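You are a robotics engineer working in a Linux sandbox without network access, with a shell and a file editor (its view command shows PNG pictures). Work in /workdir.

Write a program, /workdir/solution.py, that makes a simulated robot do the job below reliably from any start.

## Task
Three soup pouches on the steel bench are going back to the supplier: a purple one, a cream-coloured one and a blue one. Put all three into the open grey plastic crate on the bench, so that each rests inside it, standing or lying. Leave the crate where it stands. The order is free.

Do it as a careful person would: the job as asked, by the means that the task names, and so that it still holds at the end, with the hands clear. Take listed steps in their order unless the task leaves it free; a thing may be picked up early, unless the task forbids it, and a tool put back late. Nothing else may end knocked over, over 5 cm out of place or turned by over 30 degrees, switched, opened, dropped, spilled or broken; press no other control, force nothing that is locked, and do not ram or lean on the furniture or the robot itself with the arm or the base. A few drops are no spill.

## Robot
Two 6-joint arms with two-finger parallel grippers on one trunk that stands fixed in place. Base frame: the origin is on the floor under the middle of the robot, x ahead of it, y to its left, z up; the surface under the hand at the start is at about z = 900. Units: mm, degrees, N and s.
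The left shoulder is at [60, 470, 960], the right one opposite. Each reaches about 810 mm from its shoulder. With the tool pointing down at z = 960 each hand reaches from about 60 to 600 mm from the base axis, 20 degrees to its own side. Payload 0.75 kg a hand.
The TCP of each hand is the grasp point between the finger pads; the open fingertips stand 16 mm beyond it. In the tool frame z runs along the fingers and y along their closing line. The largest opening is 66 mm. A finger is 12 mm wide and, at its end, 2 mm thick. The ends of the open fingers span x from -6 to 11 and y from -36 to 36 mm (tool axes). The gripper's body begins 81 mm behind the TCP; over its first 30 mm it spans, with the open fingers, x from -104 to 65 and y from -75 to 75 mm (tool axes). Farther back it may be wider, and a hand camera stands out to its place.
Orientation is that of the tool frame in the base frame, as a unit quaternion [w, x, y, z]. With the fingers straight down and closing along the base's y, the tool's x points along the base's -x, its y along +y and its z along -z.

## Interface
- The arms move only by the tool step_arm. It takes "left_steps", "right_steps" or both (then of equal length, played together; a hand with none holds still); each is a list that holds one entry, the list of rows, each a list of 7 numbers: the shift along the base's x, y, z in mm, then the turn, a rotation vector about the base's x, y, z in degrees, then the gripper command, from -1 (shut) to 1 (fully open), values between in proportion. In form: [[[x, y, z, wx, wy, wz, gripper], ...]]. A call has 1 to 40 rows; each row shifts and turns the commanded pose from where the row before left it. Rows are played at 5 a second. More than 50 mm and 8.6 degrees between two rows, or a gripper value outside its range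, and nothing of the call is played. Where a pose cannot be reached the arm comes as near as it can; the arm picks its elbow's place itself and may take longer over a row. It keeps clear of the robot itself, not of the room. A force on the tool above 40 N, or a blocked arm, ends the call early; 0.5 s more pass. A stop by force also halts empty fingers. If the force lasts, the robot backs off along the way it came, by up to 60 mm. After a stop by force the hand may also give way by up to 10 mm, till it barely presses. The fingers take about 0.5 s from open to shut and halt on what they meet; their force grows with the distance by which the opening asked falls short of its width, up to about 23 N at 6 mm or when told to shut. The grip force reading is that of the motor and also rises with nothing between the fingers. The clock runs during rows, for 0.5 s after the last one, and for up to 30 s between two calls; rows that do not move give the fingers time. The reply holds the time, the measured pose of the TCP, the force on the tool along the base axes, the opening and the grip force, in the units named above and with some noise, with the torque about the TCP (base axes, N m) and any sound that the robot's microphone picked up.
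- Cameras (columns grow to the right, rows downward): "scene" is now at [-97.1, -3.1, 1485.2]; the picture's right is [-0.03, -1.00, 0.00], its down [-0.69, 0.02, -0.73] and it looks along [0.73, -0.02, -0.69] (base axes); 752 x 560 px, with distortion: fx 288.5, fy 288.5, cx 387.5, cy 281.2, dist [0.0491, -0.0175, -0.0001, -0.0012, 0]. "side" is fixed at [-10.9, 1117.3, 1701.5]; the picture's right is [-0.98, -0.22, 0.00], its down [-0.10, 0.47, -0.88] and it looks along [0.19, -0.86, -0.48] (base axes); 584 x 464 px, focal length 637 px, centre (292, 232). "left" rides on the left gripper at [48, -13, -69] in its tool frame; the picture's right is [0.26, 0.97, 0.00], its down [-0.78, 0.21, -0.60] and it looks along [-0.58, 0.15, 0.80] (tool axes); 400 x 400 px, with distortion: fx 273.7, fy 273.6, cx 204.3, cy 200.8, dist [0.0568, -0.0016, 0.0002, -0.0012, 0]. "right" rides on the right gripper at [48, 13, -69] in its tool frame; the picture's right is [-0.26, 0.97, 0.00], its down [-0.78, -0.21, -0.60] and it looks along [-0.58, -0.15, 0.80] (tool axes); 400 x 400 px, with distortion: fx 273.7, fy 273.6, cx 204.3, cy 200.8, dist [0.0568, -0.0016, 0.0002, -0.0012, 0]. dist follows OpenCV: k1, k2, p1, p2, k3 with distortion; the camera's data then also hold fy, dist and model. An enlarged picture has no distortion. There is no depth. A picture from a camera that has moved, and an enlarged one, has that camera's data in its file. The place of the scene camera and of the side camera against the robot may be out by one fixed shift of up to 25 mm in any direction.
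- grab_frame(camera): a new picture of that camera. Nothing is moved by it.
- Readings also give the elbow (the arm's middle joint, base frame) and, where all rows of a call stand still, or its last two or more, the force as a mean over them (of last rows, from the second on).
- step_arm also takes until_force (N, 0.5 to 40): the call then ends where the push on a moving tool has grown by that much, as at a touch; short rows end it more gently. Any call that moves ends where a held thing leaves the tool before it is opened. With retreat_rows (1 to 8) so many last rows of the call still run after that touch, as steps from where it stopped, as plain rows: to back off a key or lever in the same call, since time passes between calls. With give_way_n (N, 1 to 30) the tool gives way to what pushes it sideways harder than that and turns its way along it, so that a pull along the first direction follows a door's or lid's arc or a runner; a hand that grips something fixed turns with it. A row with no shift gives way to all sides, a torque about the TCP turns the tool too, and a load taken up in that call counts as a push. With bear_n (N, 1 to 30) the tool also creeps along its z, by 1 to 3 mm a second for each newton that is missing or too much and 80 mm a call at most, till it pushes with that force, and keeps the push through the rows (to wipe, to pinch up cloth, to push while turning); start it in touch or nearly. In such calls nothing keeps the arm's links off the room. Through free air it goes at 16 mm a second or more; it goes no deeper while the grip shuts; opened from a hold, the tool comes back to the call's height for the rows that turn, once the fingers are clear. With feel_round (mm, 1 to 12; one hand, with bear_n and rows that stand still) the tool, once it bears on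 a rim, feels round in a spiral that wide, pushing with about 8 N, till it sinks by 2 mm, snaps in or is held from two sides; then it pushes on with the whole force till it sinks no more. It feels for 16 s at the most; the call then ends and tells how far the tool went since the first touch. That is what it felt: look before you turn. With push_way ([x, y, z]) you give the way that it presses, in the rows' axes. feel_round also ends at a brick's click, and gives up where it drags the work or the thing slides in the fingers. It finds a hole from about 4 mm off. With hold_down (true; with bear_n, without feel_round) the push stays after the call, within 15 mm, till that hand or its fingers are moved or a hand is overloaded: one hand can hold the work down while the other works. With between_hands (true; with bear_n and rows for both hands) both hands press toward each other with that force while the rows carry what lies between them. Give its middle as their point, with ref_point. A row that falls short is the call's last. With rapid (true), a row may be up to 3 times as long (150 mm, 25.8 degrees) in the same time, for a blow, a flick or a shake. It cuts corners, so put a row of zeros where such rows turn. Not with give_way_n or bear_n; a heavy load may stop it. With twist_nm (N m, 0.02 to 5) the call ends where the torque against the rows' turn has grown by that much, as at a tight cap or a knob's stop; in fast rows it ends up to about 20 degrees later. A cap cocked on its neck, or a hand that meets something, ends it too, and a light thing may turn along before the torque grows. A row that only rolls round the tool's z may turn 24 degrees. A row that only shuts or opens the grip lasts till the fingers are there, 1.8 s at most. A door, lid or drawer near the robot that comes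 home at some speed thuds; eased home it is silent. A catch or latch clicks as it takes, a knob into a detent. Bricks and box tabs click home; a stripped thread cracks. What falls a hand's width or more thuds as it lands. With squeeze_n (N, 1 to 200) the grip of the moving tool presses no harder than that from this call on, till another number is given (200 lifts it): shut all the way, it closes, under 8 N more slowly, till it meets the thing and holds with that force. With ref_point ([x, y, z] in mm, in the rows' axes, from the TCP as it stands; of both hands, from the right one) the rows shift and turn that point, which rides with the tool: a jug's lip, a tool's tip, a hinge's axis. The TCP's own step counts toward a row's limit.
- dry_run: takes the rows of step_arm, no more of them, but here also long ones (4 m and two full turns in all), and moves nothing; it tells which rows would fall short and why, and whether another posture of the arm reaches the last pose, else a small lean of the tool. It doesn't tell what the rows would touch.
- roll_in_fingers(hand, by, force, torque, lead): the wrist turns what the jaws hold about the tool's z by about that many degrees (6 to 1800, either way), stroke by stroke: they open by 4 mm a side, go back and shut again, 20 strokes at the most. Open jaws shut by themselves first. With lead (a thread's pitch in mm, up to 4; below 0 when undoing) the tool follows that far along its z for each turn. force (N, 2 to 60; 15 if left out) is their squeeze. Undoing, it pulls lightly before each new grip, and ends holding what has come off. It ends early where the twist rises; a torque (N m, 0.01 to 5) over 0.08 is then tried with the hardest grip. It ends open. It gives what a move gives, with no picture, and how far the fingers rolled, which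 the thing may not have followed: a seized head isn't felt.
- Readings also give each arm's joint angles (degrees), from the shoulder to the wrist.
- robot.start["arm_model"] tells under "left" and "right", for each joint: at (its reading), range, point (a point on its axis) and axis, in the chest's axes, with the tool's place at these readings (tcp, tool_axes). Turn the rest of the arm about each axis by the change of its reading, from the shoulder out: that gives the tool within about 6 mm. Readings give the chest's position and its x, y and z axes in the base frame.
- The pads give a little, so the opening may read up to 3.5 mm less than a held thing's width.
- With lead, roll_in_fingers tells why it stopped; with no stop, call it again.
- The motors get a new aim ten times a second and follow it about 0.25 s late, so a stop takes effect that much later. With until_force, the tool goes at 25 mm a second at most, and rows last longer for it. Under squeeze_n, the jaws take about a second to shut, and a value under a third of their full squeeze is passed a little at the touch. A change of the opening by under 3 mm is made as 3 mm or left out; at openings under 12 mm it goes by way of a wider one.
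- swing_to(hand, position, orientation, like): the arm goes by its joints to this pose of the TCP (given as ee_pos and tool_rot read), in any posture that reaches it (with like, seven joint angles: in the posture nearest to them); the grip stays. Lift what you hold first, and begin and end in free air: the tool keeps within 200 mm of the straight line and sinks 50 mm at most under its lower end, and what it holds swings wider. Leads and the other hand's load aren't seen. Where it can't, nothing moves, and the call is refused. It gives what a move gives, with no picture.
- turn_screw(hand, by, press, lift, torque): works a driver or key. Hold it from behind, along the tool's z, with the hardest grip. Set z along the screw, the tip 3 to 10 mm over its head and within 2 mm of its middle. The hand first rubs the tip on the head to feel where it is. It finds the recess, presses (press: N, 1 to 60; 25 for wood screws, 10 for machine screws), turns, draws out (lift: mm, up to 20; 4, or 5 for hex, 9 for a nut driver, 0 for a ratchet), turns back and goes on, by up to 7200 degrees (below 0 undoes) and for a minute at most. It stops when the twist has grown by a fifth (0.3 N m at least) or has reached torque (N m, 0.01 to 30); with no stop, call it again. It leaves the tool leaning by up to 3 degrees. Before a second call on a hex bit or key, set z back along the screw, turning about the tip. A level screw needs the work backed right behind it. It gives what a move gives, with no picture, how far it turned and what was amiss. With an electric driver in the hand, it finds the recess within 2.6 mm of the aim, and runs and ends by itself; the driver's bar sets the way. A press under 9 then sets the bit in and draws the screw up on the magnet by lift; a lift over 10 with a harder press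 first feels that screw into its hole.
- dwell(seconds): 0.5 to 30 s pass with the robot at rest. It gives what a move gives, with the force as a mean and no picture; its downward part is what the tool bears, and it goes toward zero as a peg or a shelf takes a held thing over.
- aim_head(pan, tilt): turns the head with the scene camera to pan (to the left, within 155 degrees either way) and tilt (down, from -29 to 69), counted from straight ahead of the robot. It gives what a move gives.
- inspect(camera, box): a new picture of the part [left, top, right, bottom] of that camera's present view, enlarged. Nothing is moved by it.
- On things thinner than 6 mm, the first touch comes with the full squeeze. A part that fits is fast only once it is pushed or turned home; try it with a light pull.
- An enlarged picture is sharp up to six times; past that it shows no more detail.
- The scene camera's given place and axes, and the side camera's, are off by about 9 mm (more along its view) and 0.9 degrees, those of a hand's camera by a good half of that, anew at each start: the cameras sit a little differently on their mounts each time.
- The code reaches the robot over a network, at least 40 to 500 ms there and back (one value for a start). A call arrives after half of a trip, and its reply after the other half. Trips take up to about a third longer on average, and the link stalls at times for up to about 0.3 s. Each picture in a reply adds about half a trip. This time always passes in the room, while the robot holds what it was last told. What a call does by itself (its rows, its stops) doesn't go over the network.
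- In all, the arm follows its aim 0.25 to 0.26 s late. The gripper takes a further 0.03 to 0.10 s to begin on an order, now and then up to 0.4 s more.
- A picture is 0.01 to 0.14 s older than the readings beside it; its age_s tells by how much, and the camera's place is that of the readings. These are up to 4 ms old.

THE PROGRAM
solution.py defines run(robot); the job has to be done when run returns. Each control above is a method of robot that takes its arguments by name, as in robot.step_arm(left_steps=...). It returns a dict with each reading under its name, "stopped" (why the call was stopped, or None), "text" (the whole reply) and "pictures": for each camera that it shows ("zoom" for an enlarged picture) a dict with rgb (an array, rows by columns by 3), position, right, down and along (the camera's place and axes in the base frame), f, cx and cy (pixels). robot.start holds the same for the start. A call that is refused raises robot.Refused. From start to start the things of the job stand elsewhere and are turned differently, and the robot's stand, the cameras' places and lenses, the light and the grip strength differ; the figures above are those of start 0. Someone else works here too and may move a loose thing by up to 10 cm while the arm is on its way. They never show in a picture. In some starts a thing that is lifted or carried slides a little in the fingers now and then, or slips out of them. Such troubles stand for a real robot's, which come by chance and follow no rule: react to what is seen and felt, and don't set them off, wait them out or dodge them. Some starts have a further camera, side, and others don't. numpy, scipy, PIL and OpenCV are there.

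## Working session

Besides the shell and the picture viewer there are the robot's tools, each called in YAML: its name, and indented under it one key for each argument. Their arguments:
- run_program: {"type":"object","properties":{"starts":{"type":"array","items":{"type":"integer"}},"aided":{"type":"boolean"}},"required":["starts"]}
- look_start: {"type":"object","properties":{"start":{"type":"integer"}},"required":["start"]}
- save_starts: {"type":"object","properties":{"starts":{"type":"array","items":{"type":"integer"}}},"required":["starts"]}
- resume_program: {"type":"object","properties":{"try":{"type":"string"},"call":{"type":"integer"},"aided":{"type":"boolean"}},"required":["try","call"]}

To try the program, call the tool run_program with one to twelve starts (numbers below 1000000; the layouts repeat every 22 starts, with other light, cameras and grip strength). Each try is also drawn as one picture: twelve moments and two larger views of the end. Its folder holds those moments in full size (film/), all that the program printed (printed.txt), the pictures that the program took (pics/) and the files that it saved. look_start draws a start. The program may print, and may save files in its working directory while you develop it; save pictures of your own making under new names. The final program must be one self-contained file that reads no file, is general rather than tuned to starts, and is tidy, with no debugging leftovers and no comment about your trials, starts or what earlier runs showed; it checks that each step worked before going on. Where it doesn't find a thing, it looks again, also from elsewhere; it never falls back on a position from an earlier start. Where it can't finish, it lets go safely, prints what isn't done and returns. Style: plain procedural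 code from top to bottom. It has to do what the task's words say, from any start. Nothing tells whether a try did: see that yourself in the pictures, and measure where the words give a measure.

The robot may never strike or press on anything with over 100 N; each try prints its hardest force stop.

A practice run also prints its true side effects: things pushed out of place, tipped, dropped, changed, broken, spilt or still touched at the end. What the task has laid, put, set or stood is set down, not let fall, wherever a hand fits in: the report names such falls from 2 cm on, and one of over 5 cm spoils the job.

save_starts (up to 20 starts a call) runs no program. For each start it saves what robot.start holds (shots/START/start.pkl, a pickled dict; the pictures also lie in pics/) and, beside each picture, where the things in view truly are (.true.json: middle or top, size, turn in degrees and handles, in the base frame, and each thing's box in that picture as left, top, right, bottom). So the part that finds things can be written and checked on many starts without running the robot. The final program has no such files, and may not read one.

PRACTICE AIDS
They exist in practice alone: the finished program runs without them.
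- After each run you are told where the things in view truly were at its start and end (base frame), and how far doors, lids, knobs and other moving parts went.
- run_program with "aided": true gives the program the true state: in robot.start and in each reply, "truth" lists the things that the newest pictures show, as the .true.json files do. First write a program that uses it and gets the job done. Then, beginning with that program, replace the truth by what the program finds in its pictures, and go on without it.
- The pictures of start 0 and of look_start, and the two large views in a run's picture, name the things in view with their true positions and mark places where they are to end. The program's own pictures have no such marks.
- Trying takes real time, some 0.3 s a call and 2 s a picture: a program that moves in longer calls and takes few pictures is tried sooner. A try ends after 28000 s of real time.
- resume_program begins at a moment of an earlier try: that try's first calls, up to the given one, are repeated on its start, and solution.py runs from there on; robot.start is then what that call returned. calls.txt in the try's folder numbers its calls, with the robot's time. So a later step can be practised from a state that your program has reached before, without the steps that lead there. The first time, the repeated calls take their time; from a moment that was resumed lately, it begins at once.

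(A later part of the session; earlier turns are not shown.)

```bash
cd /workdir; python3 -c "
import json,pickle
for i in range(40):
    s=pickle.load(open(f'shots/{i}/start.pkl','rb'))
    T={}
    for c in s['pictures']:
        for t in json.load(open(f'shots/{i}/pics/000_{c}.true.json'))['things']:
            T[t['name']]=t
    print(i, list(s['pictures']), s['left_ee_pos'], s['right_ee_pos'], s['head pan, tilt'], s['pictures']['scene']['position'], s['pictures']['scene']['f'], s['chest position'])
    for n,t in T.items():
        if 'pouch' in n or 'crate' in n: print('   ',n,t.get('centre'),t.get('size'),t.get('yaw'),t.get('tilt'),t.get('foot_top_z'))
"
```

```text
0 ['scene', 'right', 'left', 'side'] [300.0, 470.2, 1157.8] [300.3, -469.9, 1158.6] [-1.6, 43.5] [ -97.1   -3.1 1485.2] 288.5 [0.0, 0.1, 960.0]
    pepper bisque pouch [242.0, 235.0, 1000.0] [160.0, 57.0, 200.0] -95.0 0 [900.0, 1100.0]
    returns crate [380.0, -81.0, 985.0] [400.0, 300.0, 170.0] -7.0 0 [900.0, 1070.0]
    spinach soup pouch [366.0, -429.0, 1000.0] [160.0, 57.0, 200.0] -14.0 0 [900.0, 1100.0]
    broccoli soup pouch [317.0, 420.0, 993.0] [130.0, 57.0, 186.0] -174.0 0 [900.0, 1086.0]
1 ['scene', 'right', 'left', 'side'] [300.6, 470.4, 1158.0] [300.5, -470.1, 1158.3] [-10.3, 51.0] [-108.9  -17.9 1471.3] 305.2 [0.0, 0.1, 960.1]
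    pepper bisque pouch [354.0, 166.0, 1000.0] [160.0, 57.0, 200.0] 9.0 0 [900.0, 1100.0]
    returns crate [420.0, -107.0, 985.0] [400.0, 300.0, 170.0] 95.0 0 [900.0, 1070.0]
    spinach soup pouch [372.0, -485.0, 1000.0] [160.0, 57.0, 200.0] 110.0 0 [900.0, 1100.0]
    broccoli soup pouch [447.0, 321.0, 993.0] [130.0, 57.0, 186.0] 173.0 0 [900.0, 1086.0]
2 ['scene', 'right', 'left', 'side'] [300.6, 469.9, 1157.5] [300.5, -469.8, 1158.5] [-2.6, 45.7] [-100.1   -4.8 1481. ] 386.1 [-0.0, -0.1, 960.1]
    pepper bisque pouch [396.0, 253.0, 1000.0] [160.0, 57.0, 200.0] -3.0 0 [900.0, 1100.0]
    returns crate [468.0, -23.0, 985.0] [400.0, 300.0, 170.0] -87.0 0 [900.0, 1070.0]
    spinach soup pouch [423.0, -394.0, 1000.0] [160.0, 57.0, 200.0] 73.0 0 [900.0, 1100.0]
    broccoli soup pouch [411.0, 377.0, 993.0] [130.0, 57.0, 186.0] -107.0 0 [900.0, 1086.0]
3 ['scene', 'right', 'left', 'side'] [300.5, 469.8, 1157.9] [300.8, -470.1, 1158.6] [-1.6, 34.8] [ -87.8   -3.3 1502.6] 287.5 [-0.1, -0.1, 960.0]
    pepper bisque pouch [409.0, 298.0, 1000.0] [160.0, 57.0, 200.0] -141.0 0 [900.0, 1100.0]
    returns crate [469.0, -87.0, 985.0] [400.0, 300.0, 170.0] -174.0 0 [900.0, 1070.0]
    spinach soup pouch [414.0, -448.0, 1000.0] [160.0, 57.0, 200.0] 79.0 0 [900.0, 1100.0]
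    broccoli soup pouch [466.0, 454.0, 993.0] [130.0, 57.0, 186.0] 94.0 0 [900.0, 1086.0]
4 ['scene', 'right', 'left', 'side'] [300.2, 470.1, 1158.0] [300.4, -470.2, 1158.8] [-0.5, 48.4] [-1.0340e+02 -8.0000e-01  1.4761e+03] 360.1 [0.0, 0.1, 960.1]
    pepper bisque pouch [420.0, 131.0, 1000.0] [160.0, 57.0, 200.0] -17.0 0 [900.0, 1100.0]
    returns crate [442.0, -156.0, 985.0] [400.0, 300.0, 170.0] -89.0 0 [900.0, 1070.0]
    spinach soup pouch [395.0, -447.0, 1000.0] [160.0, 57.0, 200.0] 177.0 0 [900.0, 1100.0]
    broccoli soup pouch [328.0, 356.0, 993.0] [130.0, 57.0, 186.0] 136.0 0 [900.0, 1086.0]
5 ['scene', 'right', 'left', 'side'] [300.5, 469.8, 1158.6] [300.9, -470.2, 1158.6] [-0.5, 40.2] [-9.3300e+01 -9.0000e-01  1.4916e+03] 291.3 [0.1, -0.1, 959.9]
    pepper bisque pouch [425.0, 223.0, 1000.0] [160.0, 57.0, 200.0] -176.0 0 [900.0, 1100.0]
    returns crate [434.0, -59.0, 985.0] [400.0, 300.0, 170.0] -179.0 0 [900.0, 1070.0]
    spinach soup pouch [479.0, -343.0, 1000.0] [160.0, 57.0, 200.0] -6.0 0 [900.0, 1100.0]
    broccoli soup pouch [389.0, 349.0, 993.0] [130.0, 57.0, 186.0] -156.0 0 [900.0, 1086.0]
6 ['scene', 'right', 'left', 'side'] [300.6, 470.6, 1157.6] [300.7, -470.2, 1158.1] [4.5, 34.7] [ -88.1    9.3 1502.8] 321.6 [-0.2, -0.2, 960.0]
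    pepper bisque pouch [402.0, 267.0, 1000.0] [160.0, 57.0, 200.0] 149.0 0 [900.0, 1100.0]
    returns crate [490.0, -60.0, 985.0] [400.0, 300.0, 170.0] -174.0 0 [900.0, 1070.0]
    spinach soup pouch [415.0, -370.0, 1000.0] [160.0, 57.0, 200.0] -30.0 0 [900.0, 1100.0]
    broccoli soup pouch [344.0, 486.0, 993.0] [130.0, 57.0, 186.0] 95.0 0 [900.0, 1086.0]
7 ['scene', 'right', 'left', 'side'] [300.3, 470.5, 1157.7] [300.8, -470.2, 1158.2] [0.1, 46.1] [-1.0040e+02  3.0000e-01  1.4802e+03] 376.3 [0.1, -0.1, 960.1]
    pepper bisque pouch [271.0, 341.0, 1000.0] [160.0, 57.0, 200.0] -97.0 0 [900.0, 1100.0]
    returns crate [381.0, -68.0, 985.0] [400.0, 300.0, 170.0] 162.0 0 [900.0, 1070.0]
    spinach soup pouch [381.0, -441.0, 1000.0] [160.0, 57.0, 200.0] -88.0 0 [900.0, 1100.0]
    broccoli soup pouch [430.0, 359.0, 993.0] [130.0, 57.0, 186.0] -4.0 0 [900.0, 1086.0]
8 ['scene', 'right', 'left', 'side'] [300.6, 470.3, 1157.8] [300.4, -470.1, 1158.7] [4.7, 35.6] [ -88.9    9.6 1500.9] 302.3 [-0.1, -0.1, 959.8]
    pepper bisque pouch [381.0, 185.0, 1000.0] [160.0, 57.0, 200.0] 174.0 0 [900.0, 1100.0]
    returns crate [488.0, -38.0, 985.0] [400.0, 300.0, 170.0] 7.0 0 [900.0, 1070.0]
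    spinach soup pouch [557.0, -352.0, 1000.0] [160.0, 57.0, 200.0] -178.0 0 [900.0, 1100.0]
    broccoli soup pouch [410.0, 394.0, 993.0] [130.0, 57.0, 186.0] -96.0 0 [900.0, 1086.0]
9 ['scene', 'right', 'left', 'side'] [300.5, 469.8, 1158.3] [300.5, -470.2, 1158.6] [2.2, 40.7] [ -93.9    4.3 1490.6] 303.2 [-0.0, -0.0, 960.0]
    pepper bisque pouch [385.0, 175.0, 1000.0] [160.0, 57.0, 200.0] -22.0 0 [900.0, 1100.0]
    returns crate [421.0, -106.0, 985.0] [400.0, 300.0, 170.0] -2.0 0 [900.0, 1070.0]
    spinach soup pouch [384.0, -382.0, 1000.0] [160.0, 57.0, 200.0] 147.0 0 [900.0, 1100.0]
    broccoli soup pouch [394.0, 471.0, 993.0] [130.0, 57.0, 186.0] 108.0 0 [900.0, 1086.0]
10 ['scene', 'right', 'left', 'side'] [300.3, 470.2, 1157.9] [300.6, -471.1, 1158.7] [-1.0, 43.0] [ -96.5   -1.9 1486.1] 294.8 [-0.1, -0.1, 960.1]
    pepper bisque pouch [396.0, 223.0, 1000.0] [160.0, 57.0, 200.0] 8.0 0 [900.0, 1100.0]
    returns crate [412.0, -52.0, 985.0] [400.0, 300.0, 170.0] 90.0 0 [900.0, 1070.0]
    spinach soup pouch [329.0, -410.0, 1000.0] [160.0, 57.0, 200.0] -8.0 0 [900.0, 1100.0]
    broccoli soup pouch [430.0, 389.0, 993.0] [130.0, 57.0, 186.0] 128.0 0 [900.0, 1086.0]
11 ['scene', 'right', 'left', 'side'] [300.0, 470.4, 1158.0] [300.4, -470.5, 1158.3] [-1.0, 47.2] [-101.8   -1.7 1478.2] 383.6 [0.0, -0.1, 959.9]
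    pepper bisque pouch [368.0, 219.0, 1000.0] [160.0, 57.0, 200.0] 63.0 0 [900.0, 1100.0]
    returns crate [497.0, -72.0, 985.0] [400.0, 300.0, 170.0] -172.0 0 [900.0, 1070.0]
    spinach soup pouch [442.0, -344.0, 1000.0] [160.0, 57.0, 200.0] -93.0 0 [900.0, 1100.0]
    broccoli soup pouch [515.0, 394.0, 993.0] [130.0, 57.0, 186.0] 3.0 0 [900.0, 1086.0]
12 ['scene', 'right', 'left', 'side'] [300.2, 469.6, 1158.4] [300.6, -469.4, 1158.2] [-1.9, 46.0] [-100.3   -3.6 1480.4] 391.5 [0.0, 0.2, 960.1]
    pepper bisque pouch [484.0, 263.0, 1000.0] [160.0, 57.0, 200.0] -14.0 0 [900.0, 1100.0]
    returns crate [438.0, -21.0, 985.0] [400.0, 300.0, 170.0] 95.0 0 [900.0, 1070.0]
    spinach soup pouch [444.0, -398.0, 1000.0] [160.0, 57.0, 200.0] 122.0 0 [900.0, 1100.0]
    broccoli soup pouch [378.0, 359.0, 993.0] [130.0, 57.0, 186.0] 5.0 0 [900.0, 1086.0]
13 ['scene', 'right', 'left', 'side'] [300.2, 470.3, 1157.8] [300.8, -470.5, 1158.0] [-2.7, 39.1] [ -92.2   -5.5 1493.8] 287.7 [0.3, -0.0, 960.0]
    pepper bisque pouch [380.0, 180.0, 1000.0] [160.0, 57.0, 200.0] 0.0 0 [900.0, 1100.0]
    returns crate [488.0, -85.0, 985.0] [400.0, 300.0, 170.0] -95.0 0 [900.0, 1070.0]
    spinach soup pouch [451.0, -475.0, 1000.0] [160.0, 57.0, 200.0] 113.0 0 [900.0, 1100.0]
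    broccoli soup pouch [366.0, 295.0, 993.0] [130.0, 57.0, 186.0] 126.0 0 [900.0, 1086.0]
14 ['scene', 'right', 'left', 'side'] [300.4, 469.7, 1158.1] [300.3, -469.6, 1158.2] [-1.1, 44.1] [ -97.9   -2.2 1483.9] 336.8 [-0.1, -0.1, 960.0]
    pepper bisque pouch [364.0, 194.0, 1000.0] [160.0, 57.0, 200.0] 53.0 0 [900.0, 1100.0]
    returns crate [422.0, -89.0, 985.0] [400.0, 300.0, 170.0] 10.0 0 [900.0, 1070.0]
    spinach soup pouch [399.0, -391.0, 1000.0] [160.0, 57.0, 200.0] 143.0 0 [900.0, 1100.0]
    broccoli soup pouch [428.0, 399.0, 993.0] [130.0, 57.0, 186.0] 123.0 0 [900.0, 1086.0]
15 ['scene', 'right', 'left', 'side'] [300.2, 469.9, 1157.9] [300.6, -470.6, 1158.2] [-2.9, 48.2] [-103.3   -5.2 1476.4] 374.2 [0.0, -0.0, 960.0]
    pepper bisque pouch [415.0, 244.0, 1000.0] [160.0, 57.0, 200.0] -10.0 0 [900.0, 1100.0]
    returns crate [424.0, -50.0, 985.0] [400.0, 300.0, 170.0] -170.0 0 [900.0, 1070.0]
    spinach soup pouch [372.0, -379.0, 1000.0] [160.0, 57.0, 200.0] -79.0 0 [900.0, 1100.0]
    broccoli soup pouch [445.0, 381.0, 993.0] [130.0, 57.0, 186.0] 75.0 0 [900.0, 1086.0]
16 ['scene', 'right', 'left', 'side'] [300.5, 469.8, 1158.3] [300.5, -469.9, 1158.8] [-1.4, 46.7] [-101.3   -2.6 1479.1] 342.9 [-0.0, 0.0, 960.2]
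    pepper bisque pouch [372.0, 231.0, 1000.0] [160.0, 57.0, 200.0] -155.0 0 [900.0, 1100.0]
    returns crate [340.0, -50.0, 985.0] [400.0, 300.0, 170.0] -90.0 0 [900.0, 1070.0]
    spinach soup pouch [303.0, -330.0, 1000.0] [160.0, 57.0, 200.0] -29.0 0 [900.0, 1100.0]
    broccoli soup pouch [402.0, 385.0, 993.0] [130.0, 57.0, 186.0] 52.0 0 [900.0, 1086.0]
17 ['scene', 'right', 'left', 'side'] [300.5, 470.4, 1158.2] [300.6, -469.9, 1158.0] [-3.0, 38.1] [ -91.1   -6.  1495.8] 375.7 [-0.1, 0.0, 960.0]
    pepper bisque pouch [438.0, 265.0, 1000.0] [160.0, 57.0, 200.0] 2.0 0 [900.0, 1100.0]
    returns crate [491.0, -54.0, 985.0] [400.0, 300.0, 170.0] 11.0 0 [900.0, 1070.0]
    spinach soup pouch [411.0, -451.0, 1000.0] [160.0, 57.0, 200.0] -39.0 0 [900.0, 1100.0]
    broccoli soup pouch [383.0, 379.0, 993.0] [130.0, 57.0, 186.0] 52.0 0 [900.0, 1086.0]
18 ['scene', 'right', 'left', 'side'] [300.5, 469.8, 1158.2] [300.5, -470.1, 1158.4] [-4.7, 46.5] [-101.2   -8.7 1479.5] 326.2 [-0.1, 0.0, 960.0]
    pepper bisque pouch [338.0, 165.0, 1000.0] [160.0, 57.0, 200.0] -99.0 0 [900.0, 1100.0]
    returns crate [371.0, -100.0, 985.0] [400.0, 300.0, 170.0] -179.0 0 [900.0, 1070.0]
    spinach soup pouch [348.0, -441.0, 1000.0] [160.0, 57.0, 200.0] -37.0 0 [900.0, 1100.0]
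    broccoli soup pouch [403.0, 372.0, 993.0] [130.0, 57.0, 186.0] -139.0 0 [900.0, 1086.0]
19 ['scene', 'right', 'left', 'side'] [300.4, 470.0, 1158.0] [300.3, -470.2, 1158.2] [5.6, 46.9] [-101.9   10.3 1478.8] 345.5 [0.0, 0.0, 959.9]
    pepper bisque pouch [501.0, 358.0, 1000.0] [160.0, 57.0, 200.0] 82.0 0 [900.0, 1100.0]
    returns crate [462.0, 69.0, 985.0] [400.0, 300.0, 170.0] 2.0 0 [900.0, 1070.0]
    spinach soup pouch [338.0, -276.0, 1000.0] [160.0, 57.0, 200.0] -65.0 0 [900.0, 1100.0]
    broccoli soup pouch [390.0, 513.0, 993.0] [130.0, 57.0, 186.0] -168.0 0 [900.0, 1086.0]
20 ['scene', 'right', 'left', 'side'] [300.5, 470.4, 1158.4] [300.4, -470.1, 1158.5] [-2.4, 48.6] [-103.8   -4.4 1475.7] 353.8 [-0.1, -0.0, 960.0]
    pepper bisque pouch [294.0, 251.0, 1000.0] [160.0, 57.0, 200.0] -90.0 0 [900.0, 1100.0]
    returns crate [444.0, -42.0, 985.0] [400.0, 300.0, 170.0] 177.0 0 [900.0, 1070.0]
    spinach soup pouch [367.0, -400.0, 1000.0] [160.0, 57.0, 200.0] 93.0 0 [900.0, 1100.0]
    broccoli soup pouch [510.0, 388.0, 993.0] [130.0, 57.0, 186.0] -78.0 0 [900.0, 1086.0]
21 ['scene', 'right', 'left', 'side'] [300.1, 469.8, 1158.5] [300.8, -469.5, 1158.4] [10.0, 52.4] [-110.7   17.  1469.1] 309.8 [-0.1, 0.1, 960.1]
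    pepper bisque pouch [402.0, 316.0, 1000.0] [160.0, 57.0, 200.0] -16.0 0 [900.0, 1100.0]
    returns crate [435.0, -21.0, 985.0] [400.0, 300.0, 170.0] 91.0 0 [900.0, 1070.0]
    spinach soup pouch [439.0, -275.0, 1000.0] [160.0, 57.0, 200.0] 0.0 0 [900.0, 1100.0]
    broccoli soup pouch [454.0, 440.0, 993.0] [130.0, 57.0, 186.0] 161.0 0 [900.0, 1086.0]
22 ['scene', 'right', 'left', 'side'] [300.2, 470.4, 1157.7] [300.4, -470.1, 1158.7] [0.3, 45.2] [-9.920e+01  5.000e-01  1.482e+03] 302.0 [0.1, -0.0, 960.0]
    pepper bisque pouch [242.0, 235.0, 1000.0] [160.0, 57.0, 200.0] -95.0 0 [900.0, 1100.0]
    returns crate [380.0, -81.0, 985.0] [400.0, 300.0, 170.0] -7.0 0 [900.0, 1070.0]
    spinach soup pouch [366.0, -429.0, 1000.0] [160.0, 57.0, 200.0] -14.0 0 [900.0, 1100.0]
    broccoli soup pouch [317.0, 420.0, 993.0] [130.0, 57.0, 186.0] -174.0 0 [900.0, 1086.0]
23 ['scene', 'right', 'left', 'side'] [300.6, 470.4, 1158.0] [300.3, -470.1, 1158.4] [-8.2, 47.3] [-103.1  -15.  1478. ] 375.0 [-0.1, 0.0, 959.8]
    pepper bisque pouch [354.0, 166.0, 1000.0] [160.0, 57.0, 200.0] 9.0 0 [900.0, 1100.0]
    returns crate [420.0, -107.0, 985.0] [400.0, 300.0, 170.0] 95.0 0 [900.0, 1070.0]
    spinach soup pouch [372.0, -485.0, 1000.0] [160.0, 57.0, 200.0] 110.0 0 [900.0, 1100.0]
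    broccoli soup pouch [447.0, 321.0, 993.0] [130.0, 57.0, 186.0] 173.0 0 [900.0, 1086.0]
24 ['scene', 'right', 'left', 'side'] [300.5, 470.1, 1157.4] [300.3, -469.7, 1158.4] [-1.1, 36.4] [ -89.4   -2.2 1499.3] 384.6 [-0.0, -0.1, 960.0]
    pepper bisque pouch [396.0, 253.0, 1000.0] [160.0, 57.0, 200.0] -3.0 0 [900.0, 1100.0]
    returns crate [468.0, -23.0, 985.0] [400.0, 300.0, 170.0] -87.0 0 [900.0, 1070.0]
    spinach soup pouch [423.0, -394.0, 1000.0] [160.0, 57.0, 200.0] 73.0 0 [900.0, 1100.0]
    broccoli soup pouch [411.0, 377.0, 993.0] [130.0, 57.0, 186.0] -107.0 0 [900.0, 1086.0]
25 ['scene', 'right', 'left', 'side'] [300.6, 469.9, 1157.9] [300.9, -470.1, 1158.7] [-2.3, 44.2] [ -98.    -4.4 1483.9] 313.2 [-0.0, -0.1, 960.1]
    pepper bisque pouch [409.0, 298.0, 1000.0] [160.0, 57.0, 200.0] -141.0 0 [900.0, 1100.0]
    returns crate [469.0, -87.0, 985.0] [400.0, 300.0, 170.0] -174.0 0 [900.0, 1070.0]
    spinach soup pouch [414.0, -448.0, 1000.0] [160.0, 57.0, 200.0] 79.0 0 [900.0, 1100.0]
    broccoli soup pouch [466.0, 454.0, 993.0] [130.0, 57.0, 186.0] 94.0 0 [900.0, 1086.0]
26 ['scene', 'right', 'left', 'side'] [300.2, 470.2, 1158.1] [300.7, -470.2, 1158.8] [-1.9, 45.8] [-100.    -3.6 1480.9] 300.2 [-0.1, 0.1, 960.1]
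    pepper bisque pouch [420.0, 131.0, 1000.0] [160.0, 57.0, 200.0] -17.0 0 [900.0, 1100.0]
    returns crate [442.0, -156.0, 985.0] [400.0, 300.0, 170.0] -89.0 0 [900.0, 1070.0]
    spinach soup pouch [395.0, -447.0, 1000.0] [160.0, 57.0, 200.0] 177.0 0 [900.0, 1100.0]
    broccoli soup pouch [328.0, 356.0, 993.0] [130.0, 57.0, 186.0] 136.0 0 [900.0, 1086.0]
27 ['scene', 'right', 'left', 'side'] [300.2, 469.7, 1158.6] [300.9, -470.0, 1158.4] [3.0, 43.8] [ -97.6    5.8 1484.6] 355.4 [0.0, 0.0, 959.8]
    pepper bisque pouch [425.0, 223.0, 1000.0] [160.0, 57.0, 200.0] -176.0 0 [900.0, 1100.0]
    returns crate [434.0, -59.0, 985.0] [400.0, 300.0, 170.0] -179.0 0 [900.0, 1070.0]
    spinach soup pouch [479.0, -343.0, 1000.0] [160.0, 57.0, 200.0] -6.0 0 [900.0, 1100.0]
    broccoli soup pouch [389.0, 349.0, 993.0] [130.0, 57.0, 186.0] -156.0 0 [900.0, 1086.0]
28 ['scene', 'right', 'left', 'side'] [300.7, 470.6, 1157.7] [300.6, -470.1, 1158.3] [4.6, 42.1] [ -95.8    8.9 1487.9] 297.8 [0.2, 0.0, 959.9]
    pepper bisque pouch [402.0, 267.0, 1000.0] [160.0, 57.0, 200.0] 149.0 0 [900.0, 1100.0]
    returns crate [490.0, -60.0, 985.0] [400.0, 300.0, 170.0] -174.0 0 [900.0, 1070.0]
    spinach soup pouch [415.0, -370.0, 1000.0] [160.0, 57.0, 200.0] -30.0 0 [900.0, 1100.0]
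    broccoli soup pouch [344.0, 486.0, 993.0] [130.0, 57.0, 186.0] 95.0 0 [900.0, 1086.0]
29 ['scene', 'right', 'left', 'side'] [300.4, 470.6, 1158.0] [300.9, -470.2, 1158.4] [-2.4, 44.7] [ -98.6   -4.4 1483. ] 304.6 [0.1, 0.0, 960.0]
    pepper bisque pouch [271.0, 341.0, 1000.0] [160.0, 57.0, 200.0] -97.0 0 [900.0, 1100.0]
    returns crate [381.0, -68.0, 985.0] [400.0, 300.0, 170.0] 162.0 0 [900.0, 1070.0]
    spinach soup pouch [381.0, -441.0, 1000.0] [160.0, 57.0, 200.0] -88.0 0 [900.0, 1100.0]
    broccoli soup pouch [430.0, 359.0, 993.0] [130.0, 57.0, 186.0] -4.0 0 [900.0, 1086.0]
30 ['scene', 'right', 'left', 'side'] [300.5, 470.5, 1157.8] [300.6, -470.1, 1158.6] [4.0, 44.8] [ -99.     7.5 1482.6] 301.3 [-0.0, 0.1, 960.0]
    pepper bisque pouch [381.0, 185.0, 1000.0] [160.0, 57.0, 200.0] 174.0 0 [900.0, 1100.0]
    returns crate [488.0, -38.0, 985.0] [400.0, 300.0, 170.0] 7.0 0 [900.0, 1070.0]
    spinach soup pouch [557.0, -352.0, 1000.0] [160.0, 57.0, 200.0] -178.0 0 [900.0, 1100.0]
    broccoli soup pouch [410.0, 394.0, 993.0] [130.0, 57.0, 186.0] -96.0 0 [900.0, 1086.0]
31 ['scene', 'right', 'left', 'side'] [300.2, 469.8, 1158.2] [300.3, -470.1, 1158.6] [2.9, 39.6] [ -92.8    5.9 1492.7] 342.5 [0.1, -0.0, 960.0]
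    pepper bisque pouch [385.0, 175.0, 1000.0] [160.0, 57.0, 200.0] -22.0 0 [900.0, 1100.0]
    returns crate [421.0, -106.0, 985.0] [400.0, 300.0, 170.0] -2.0 0 [900.0, 1070.0]
    spinach soup pouch [384.0, -382.0, 1000.0] [160.0, 57.0, 200.0] 147.0 0 [900.0, 1100.0]
    broccoli soup pouch [394.0, 471.0, 993.0] [130.0, 57.0, 186.0] 108.0 0 [900.0, 1086.0]
32 ['scene', 'right', 'left', 'side'] [300.5, 470.4, 1158.1] [300.5, -471.0, 1158.5] [-2.6, 44.5] [ -98.5   -4.9 1483.2] 350.2 [0.1, -0.0, 959.7]
    pepper bisque pouch [396.0, 223.0, 1000.0] [160.0, 57.0, 200.0] 8.0 0 [900.0, 1100.0]
    returns crate [412.0, -52.0, 985.0] [400.0, 300.0, 170.0] 90.0 0 [900.0, 1070.0]
    spinach soup pouch [329.0, -410.0, 1000.0] [160.0, 57.0, 200.0] -8.0 0 [900.0, 1100.0]
    broccoli soup pouch [430.0, 389.0, 993.0] [130.0, 57.0, 186.0] 128.0 0 [900.0, 1086.0]
33 ['scene', 'right', 'left', 'side'] [300.3, 470.4, 1158.1] [300.4, -470.2, 1158.3] [-0.3, 36.2] [-8.9100e+01 -5.0000e-01  1.4996e+03] 342.6 [0.1, 0.1, 959.7]
    pepper bisque pouch [368.0, 219.0, 1000.0] [160.0, 57.0, 200.0] 63.0 0 [900.0, 1100.0]
    returns crate [497.0, -72.0, 985.0] [400.0, 300.0, 170.0] -172.0 0 [900.0, 1070.0]
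    spinach soup pouch [442.0, -344.0, 1000.0] [160.0, 57.0, 200.0] -93.0 0 [900.0, 1100.0]
    broccoli soup pouch [515.0, 394.0, 993.0] [130.0, 57.0, 186.0] 3.0 0 [900.0, 1086.0]
34 ['scene', 'right', 'left', 'side'] [300.1, 469.6, 1158.6] [300.5, -469.6, 1158.1] [-2.9, 48.0] [-103.1   -5.3 1476.7] 349.1 [-0.0, 0.0, 960.0]
    pepper bisque pouch [484.0, 263.0, 1000.0] [160.0, 57.0, 200.0] -14.0 0 [900.0, 1100.0]
    returns crate [438.0, -21.0, 985.0] [400.0, 300.0, 170.0] 95.0 0 [900.0, 1070.0]
    spinach soup pouch [444.0, -398.0, 1000.0] [160.0, 57.0, 200.0] 122.0 0 [900.0, 1100.0]
    broccoli soup pouch [378.0, 359.0, 993.0] [130.0, 57.0, 186.0] 5.0 0 [900.0, 1086.0]
35 ['scene', 'right', 'left', 'side'] [300.1, 470.3, 1157.7] [300.8, -470.3, 1158.0] [-6.1, 40.5] [ -94.3  -11.9 1490.9] 334.5 [-0.1, -0.0, 960.0]
    pepper bisque pouch [380.0, 180.0, 1000.0] [160.0, 57.0, 200.0] 0.0 0 [900.0, 1100.0]
    returns crate [488.0, -85.0, 985.0] [400.0, 300.0, 170.0] -95.0 0 [900.0, 1070.0]
    spinach soup pouch [451.0, -475.0, 1000.0] [160.0, 57.0, 200.0] 113.0 0 [900.0, 1100.0]
    broccoli soup pouch [366.0, 295.0, 993.0] [130.0, 57.0, 186.0] 126.0 0 [900.0, 1086.0]
36 ['scene', 'right', 'left', 'side'] [300.6, 469.6, 1158.1] [300.3, -469.7, 1158.4] [-0.9, 44.9] [ -98.9   -1.7 1482.4] 391.1 [-0.1, 0.1, 960.0]
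    pepper bisque pouch [364.0, 194.0, 1000.0] [160.0, 57.0, 200.0] 53.0 0 [900.0, 1100.0]
    returns crate [422.0, -89.0, 985.0] [400.0, 300.0, 170.0] 10.0 0 [900.0, 1070.0]
    spinach soup pouch [399.0, -391.0, 1000.0] [160.0, 57.0, 200.0] 143.0 0 [900.0, 1100.0]
    broccoli soup pouch [428.0, 399.0, 993.0] [130.0, 57.0, 186.0] 123.0 0 [900.0, 1086.0]
37 ['scene', 'right', 'left', 'side'] [300.5, 469.8, 1157.6] [300.4, -470.4, 1158.3] [-2.8, 42.5] [ -96.    -5.4 1487.1] 306.7 [0.1, -0.1, 960.0]
    pepper bisque pouch [415.0, 244.0, 1000.0] [160.0, 57.0, 200.0] -10.0 0 [900.0, 1100.0]
    returns crate [424.0, -50.0, 985.0] [400.0, 300.0, 170.0] -170.0 0 [900.0, 1070.0]
    spinach soup pouch [372.0, -379.0, 1000.0] [160.0, 57.0, 200.0] -79.0 0 [900.0, 1100.0]
    broccoli soup pouch [445.0, 381.0, 993.0] [130.0, 57.0, 186.0] 75.0 0 [900.0, 1086.0]
38 ['scene', 'right', 'left', 'side'] [300.1, 469.7, 1158.4] [300.3, -470.1, 1158.8] [-2.4, 54.9] [-113.1   -3.9 1464.8] 297.2 [0.1, 0.0, 959.7]
    pepper bisque pouch [372.0, 231.0, 1000.0] [160.0, 57.0, 200.0] -155.0 0 [900.0, 1100.0]
    returns crate [340.0, -50.0, 985.0] [400.0, 300.0, 170.0] -90.0 0 [900.0, 1070.0]
    spinach soup pouch [303.0, -330.0, 1000.0] [160.0, 57.0, 200.0] -29.0 0 [900.0, 1100.0]
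    broccoli soup pouch [402.0, 385.0, 993.0] [130.0, 57.0, 186.0] 52.0 0 [900.0, 1086.0]
39 ['scene', 'right', 'left', 'side'] [300.4, 470.2, 1158.1] [300.6, -469.6, 1157.9] [-2.6, 35.2] [ -88.3   -5.4 1501.8] 305.9 [0.1, 0.0, 960.0]
    pepper bisque pouch [438.0, 265.0, 1000.0] [160.0, 57.0, 200.0] 2.0 0 [900.0, 1100.0]
    returns crate [491.0, -54.0, 985.0] [400.0, 300.0, 170.0] 11.0 0 [900.0, 1070.0]
    spinach soup pouch [411.0, -451.0, 1000.0] [160.0, 57.0, 200.0] -39.0 0 [900.0, 1100.0]
    broccoli soup pouch [383.0, 379.0, 993.0] [130.0, 57.0, 186.0] 52.0 0 [900.0, 1086.0]
```

```bash
cd /workdir; mkdir -p dev; python3 -c "
import pickle,cv2,numpy as np
for g in range(4):
    ims=[]
    for i in range(g*6,g*6+6):
        s=pickle.load(open(f'shots/{i}/start.pkl','rb'))
        im=s['pictures']['scene']['rgb'][:,:,::-1].copy()
        im=cv2.resize(im,(752,560))[60:460]
        cv2.putText(im,str(i),(10,30),0,1,(0,0,255),2)
        ims.append(im)
    cv2.imwrite(f'dev/m{g}.png',np.vstack([np.hstack(ims[k:k+2]) for k in (0,2,4)]))
"
```

```text
(no output)
```

View /workdir/dev/m0.png

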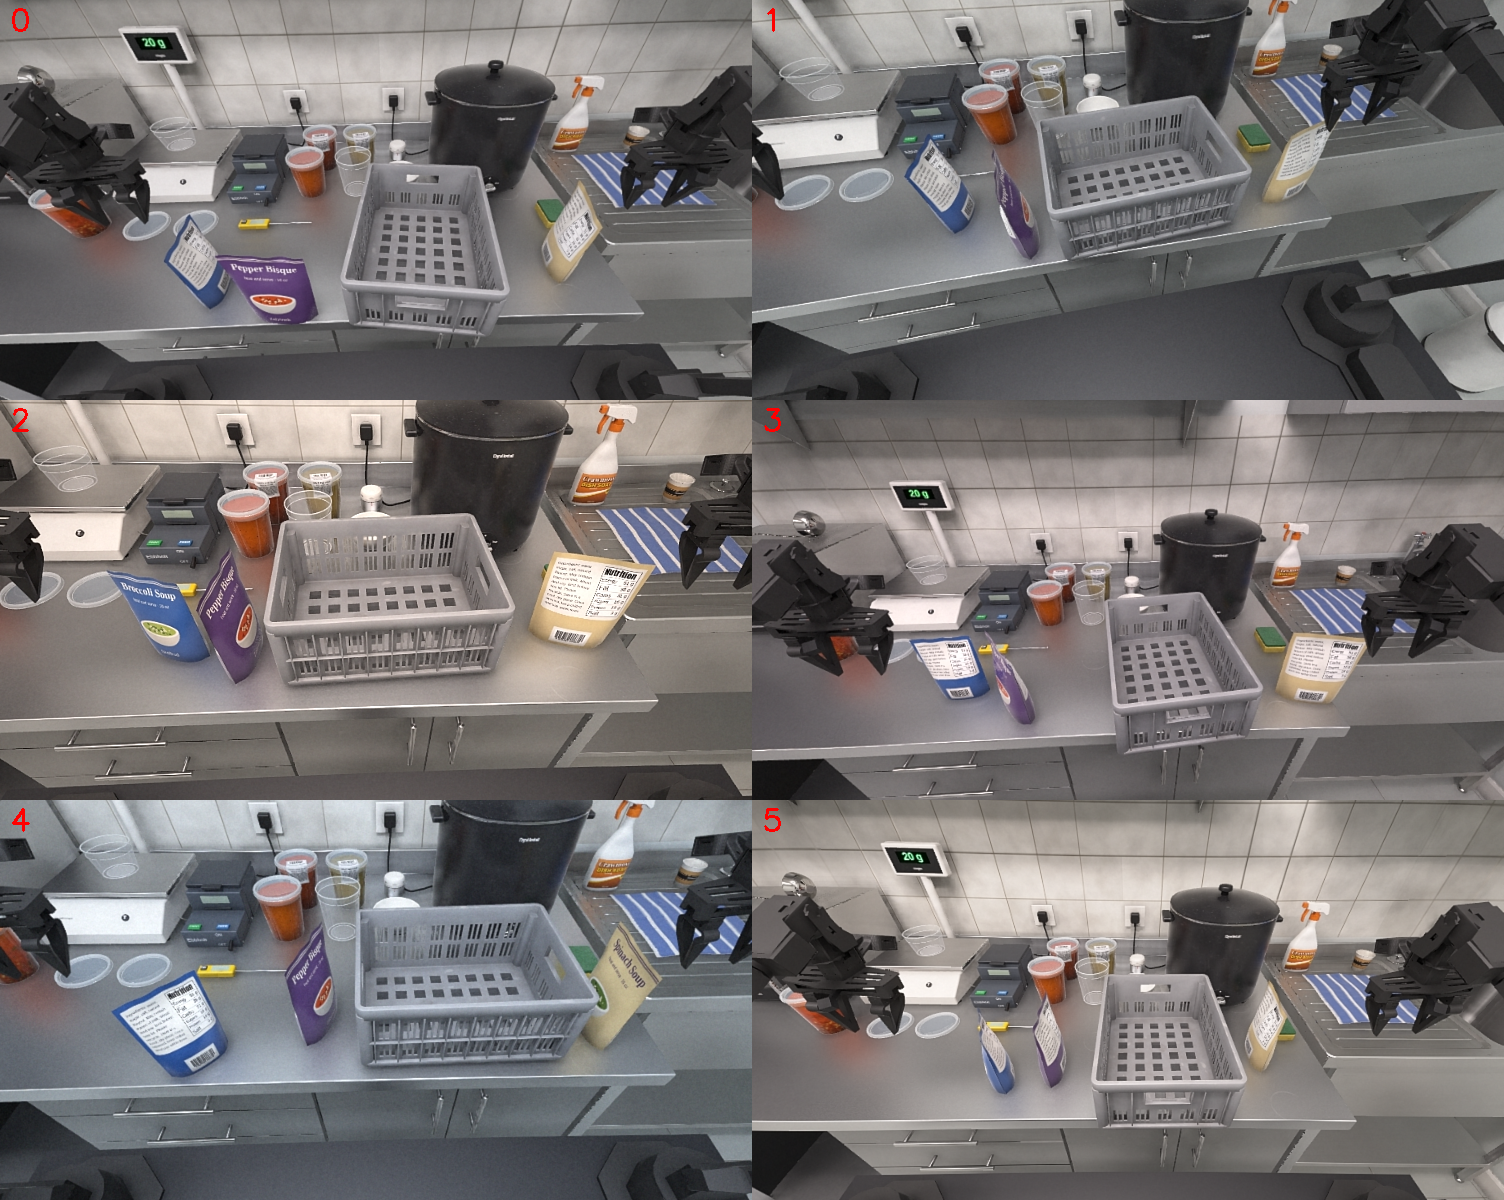

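View /workdir/dev/m1.png

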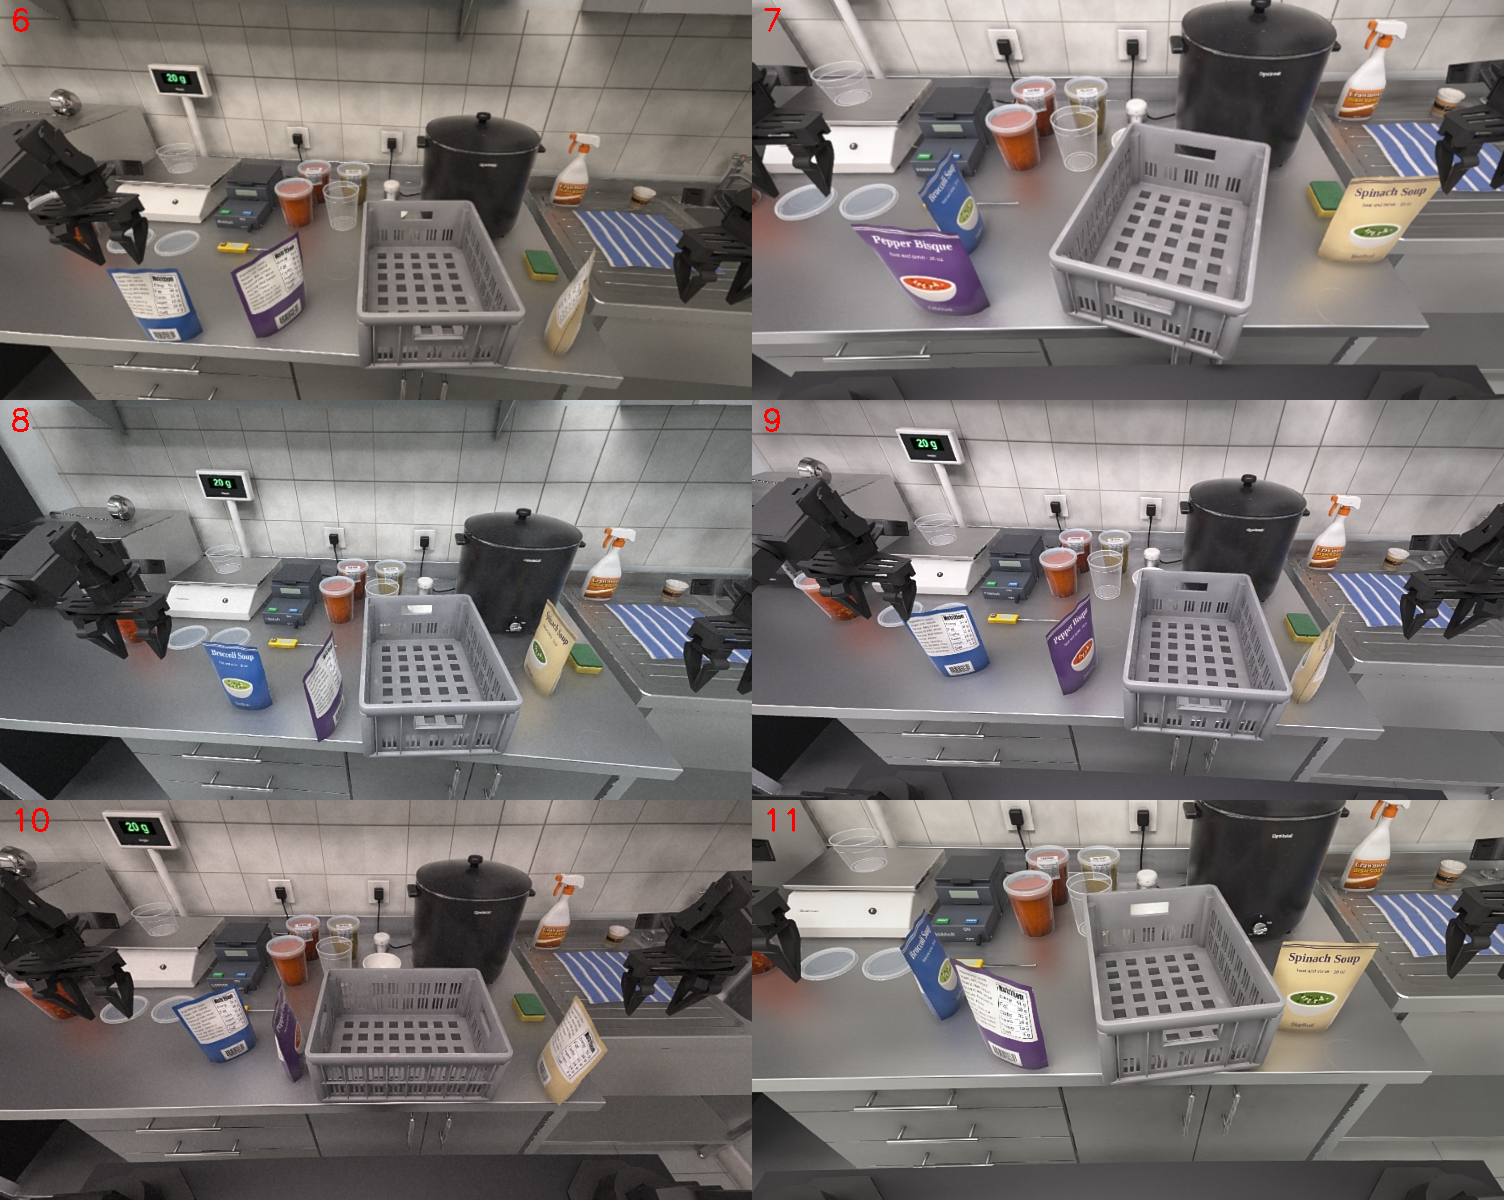

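View /workdir/dev/m2.png

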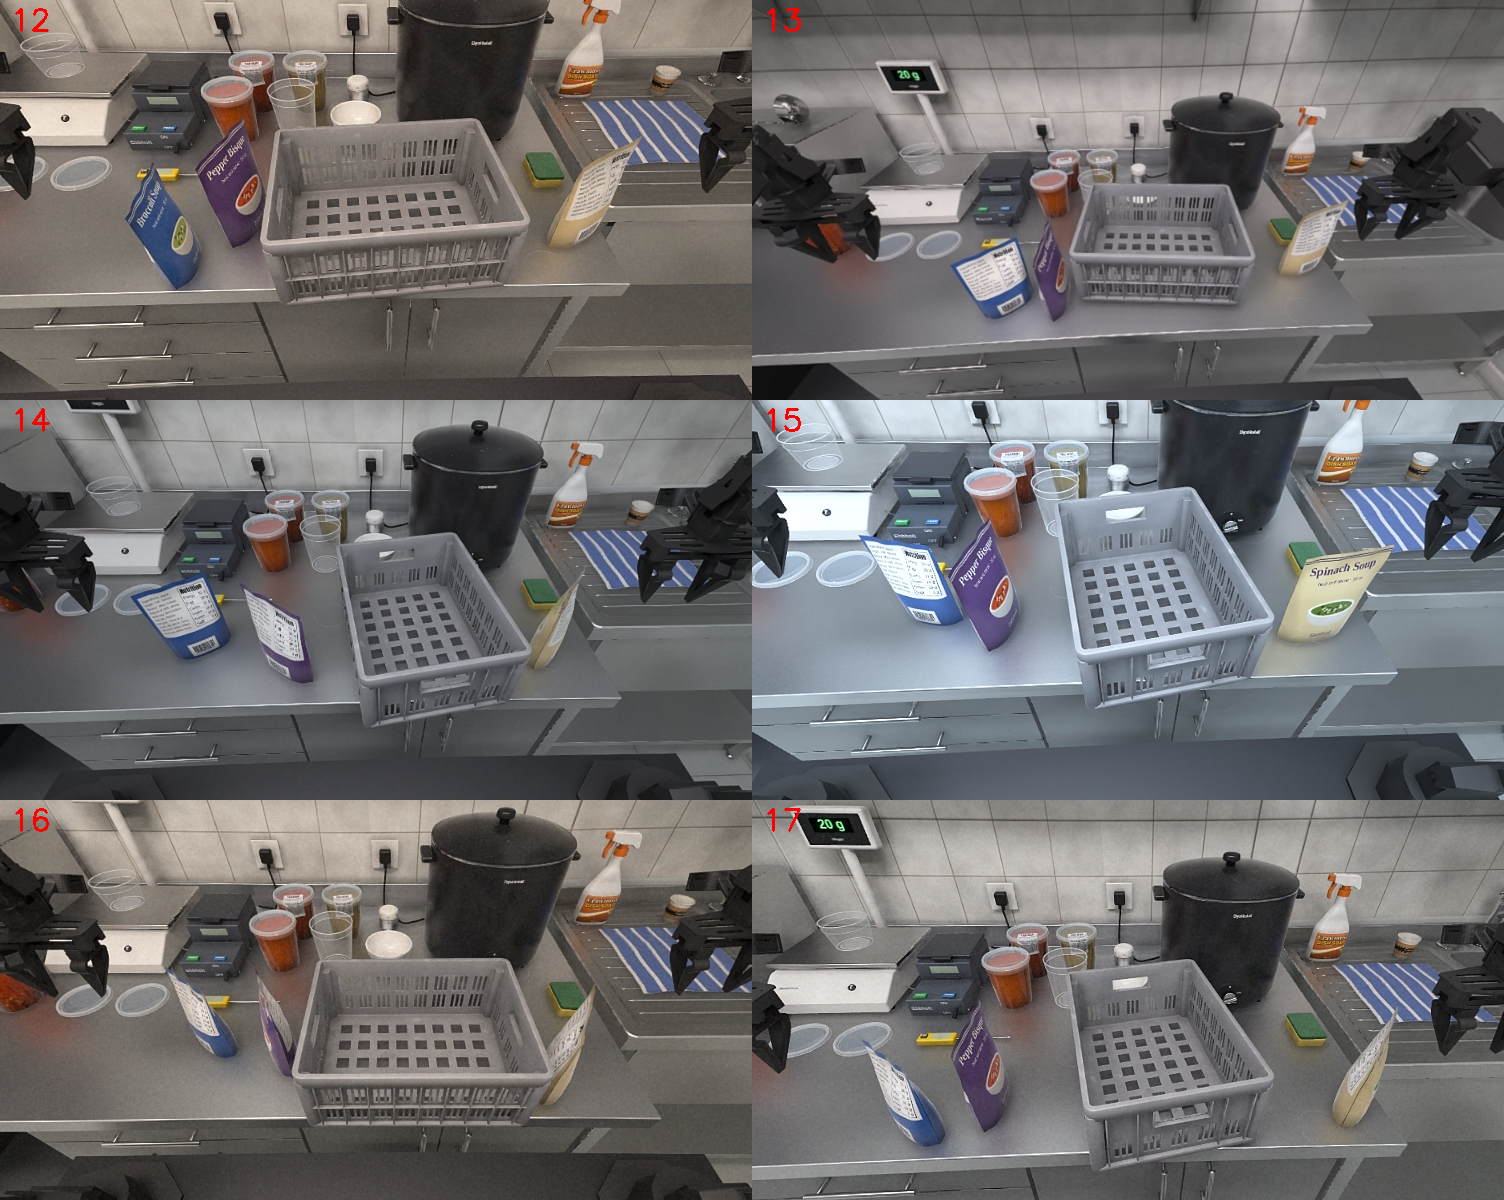

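```bash
cd /workdir; cat > dev/base.py <<'EOF'
import numpy as np, cv2, pickle
from scipy.spatial.transform import Rotation as Rot

def tool_axes(heading, tilt):
    h = np.array([np.cos(heading), np.sin(heading), 0.0]); up = np.array([0, 0, 1.0])
    z = np.sin(tilt) * h - np.cos(tilt) * up
    x = -np.cos(tilt) * h - np.sin(tilt) * up
    return np.column_stack([x, np.cross(z, x), z])

def pose(r, hand):
    w, x, y, z = r[hand + "_tool_rot"]
    return np.array(r[hand + "_ee_pos"], float), Rot.from_quat([x, y, z, w]).as_matrix()

def rows_between(p0, R0, p1, R1, grip, mm=30, deg=7):
    rv = Rot.from_matrix(R1 @ R0.T).as_rotvec(degrees=True)
    n = max(1, int(np.ceil(max(np.linalg.norm(p1 - p0) / mm, np.linalg.norm(rv) / deg))))
    return [[*map(float, (p1 - p0) / n), *map(float, rv / n), float(grip)] for _ in range(n)]

def brief(tag, r, hand):
    p, R = pose(r, hand)
    print(tag, "t", r["time"], p, "z", R[:, 2].round(3), "y", R[:, 1].round(3), "F", r[hand + "_force"], "T", r[hand + "_ft_torque"], "w", r[hand + "_gripper_width"], r[hand + "_grip_force"], "q", r[hand + "_joint angles"], r["stopped"], list(r["pictures"]))

def tr(r, key):
    for t in r.get("truth", []):
        if key in t["name"]: return t
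EOF
cat dev/base.py > solution.py; cat >> solution.py <<'EOF'

def run(robot):
    s = robot.start
    print(type(s["truth"]), str(s["truth"])[:300])
    hand = "right"
    t = tr(s, "spinach"); print(t)
    cmd = list(pose(s, hand))
    def go(p, R, g, **kw):
        rows = rows_between(cmd[0], cmd[1], np.array(p, float), R, g, **kw) + [[0]*6+[g]]*2
        r = robot.step_arm(**{hand + "_steps": [rows]})
        cmd[:] = [np.array(p, float), R]
        print("cmd", cmd[0].round(1), R[:,2].round(3)); brief("  ", r, hand); 
        tt = tr(r, "spinach")
        if tt: print("     ", tt["centre"], tt.get("yaw"), tt.get("tilt"), tt.get("foot_top_z"))
        return r
    def look(cam, P, half):
        c = robot.grab_frame(camera=cam)["pictures"][cam]
        d = np.array(P) - c["position"]; u = c["cx"] + c["f"] * d @ c["right"] / (d @ c["along"]); v = c["cy"] + c["f"] * d @ c["down"] / (d @ c["along"])
        r = robot.inspect(camera=cam, box=[int(max(0,u - half)), int(max(0,v - half)), int(u + half), int(v + half)])
        print({k: (v if k != "rgb" else v.shape) for k, v in r["pictures"]["zoom"].items()})
    yaw = np.radians(t["yaw"]); top = np.array([*t["centre"][:2], 1100.0])
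    R = tool_axes(yaw, np.radians(45))
    r = go(top + [0, 0, 90], R, 1); print(r["text"])
    look("side", top + [0, 0, 60], 90)
    look("scene", top + [0, 0, 40], 90)
    r = go(top + [0, 0, 30], R, 1)
    robot.grab_frame(camera=hand)
    r = go(top + [0, 0, -15], R, 1, mm=10)
    robot.grab_frame(camera=hand)
    look("side", top, 70)
    r = go(top + [0, 0, -15], R, -1, mm=10)
    r = go(top + [0, 0, -15], R, -1, mm=10)
    robot.grab_frame(camera=hand)
    look("side", top, 70)
    r = go(top + [0, 0, 30], R, -1, mm=10)
    look("side", top, 70)
    r = go(top + [0, 0, 180], R, -1, mm=20)
    look("side", top + [0, 0, 140], 90)
    robot.grab_frame(camera=hand)
    r = robot.dwell(seconds=10); brief("dwell", r, hand)
    r = go(top + [0, 0, 180], R, -1, mm=20)
    r = go(top + [0, 0, 20], R, -1, mm=20)
    for k in range(5):
        r = go(top + [0, 0, 10 - 8 * k], R, -1, mm=4)
    r = go(cmd[0], R, 0, mm=4)
    r = go(top + [0, 0, 90], R, 0)
EOF
```

```text
(no output)
```

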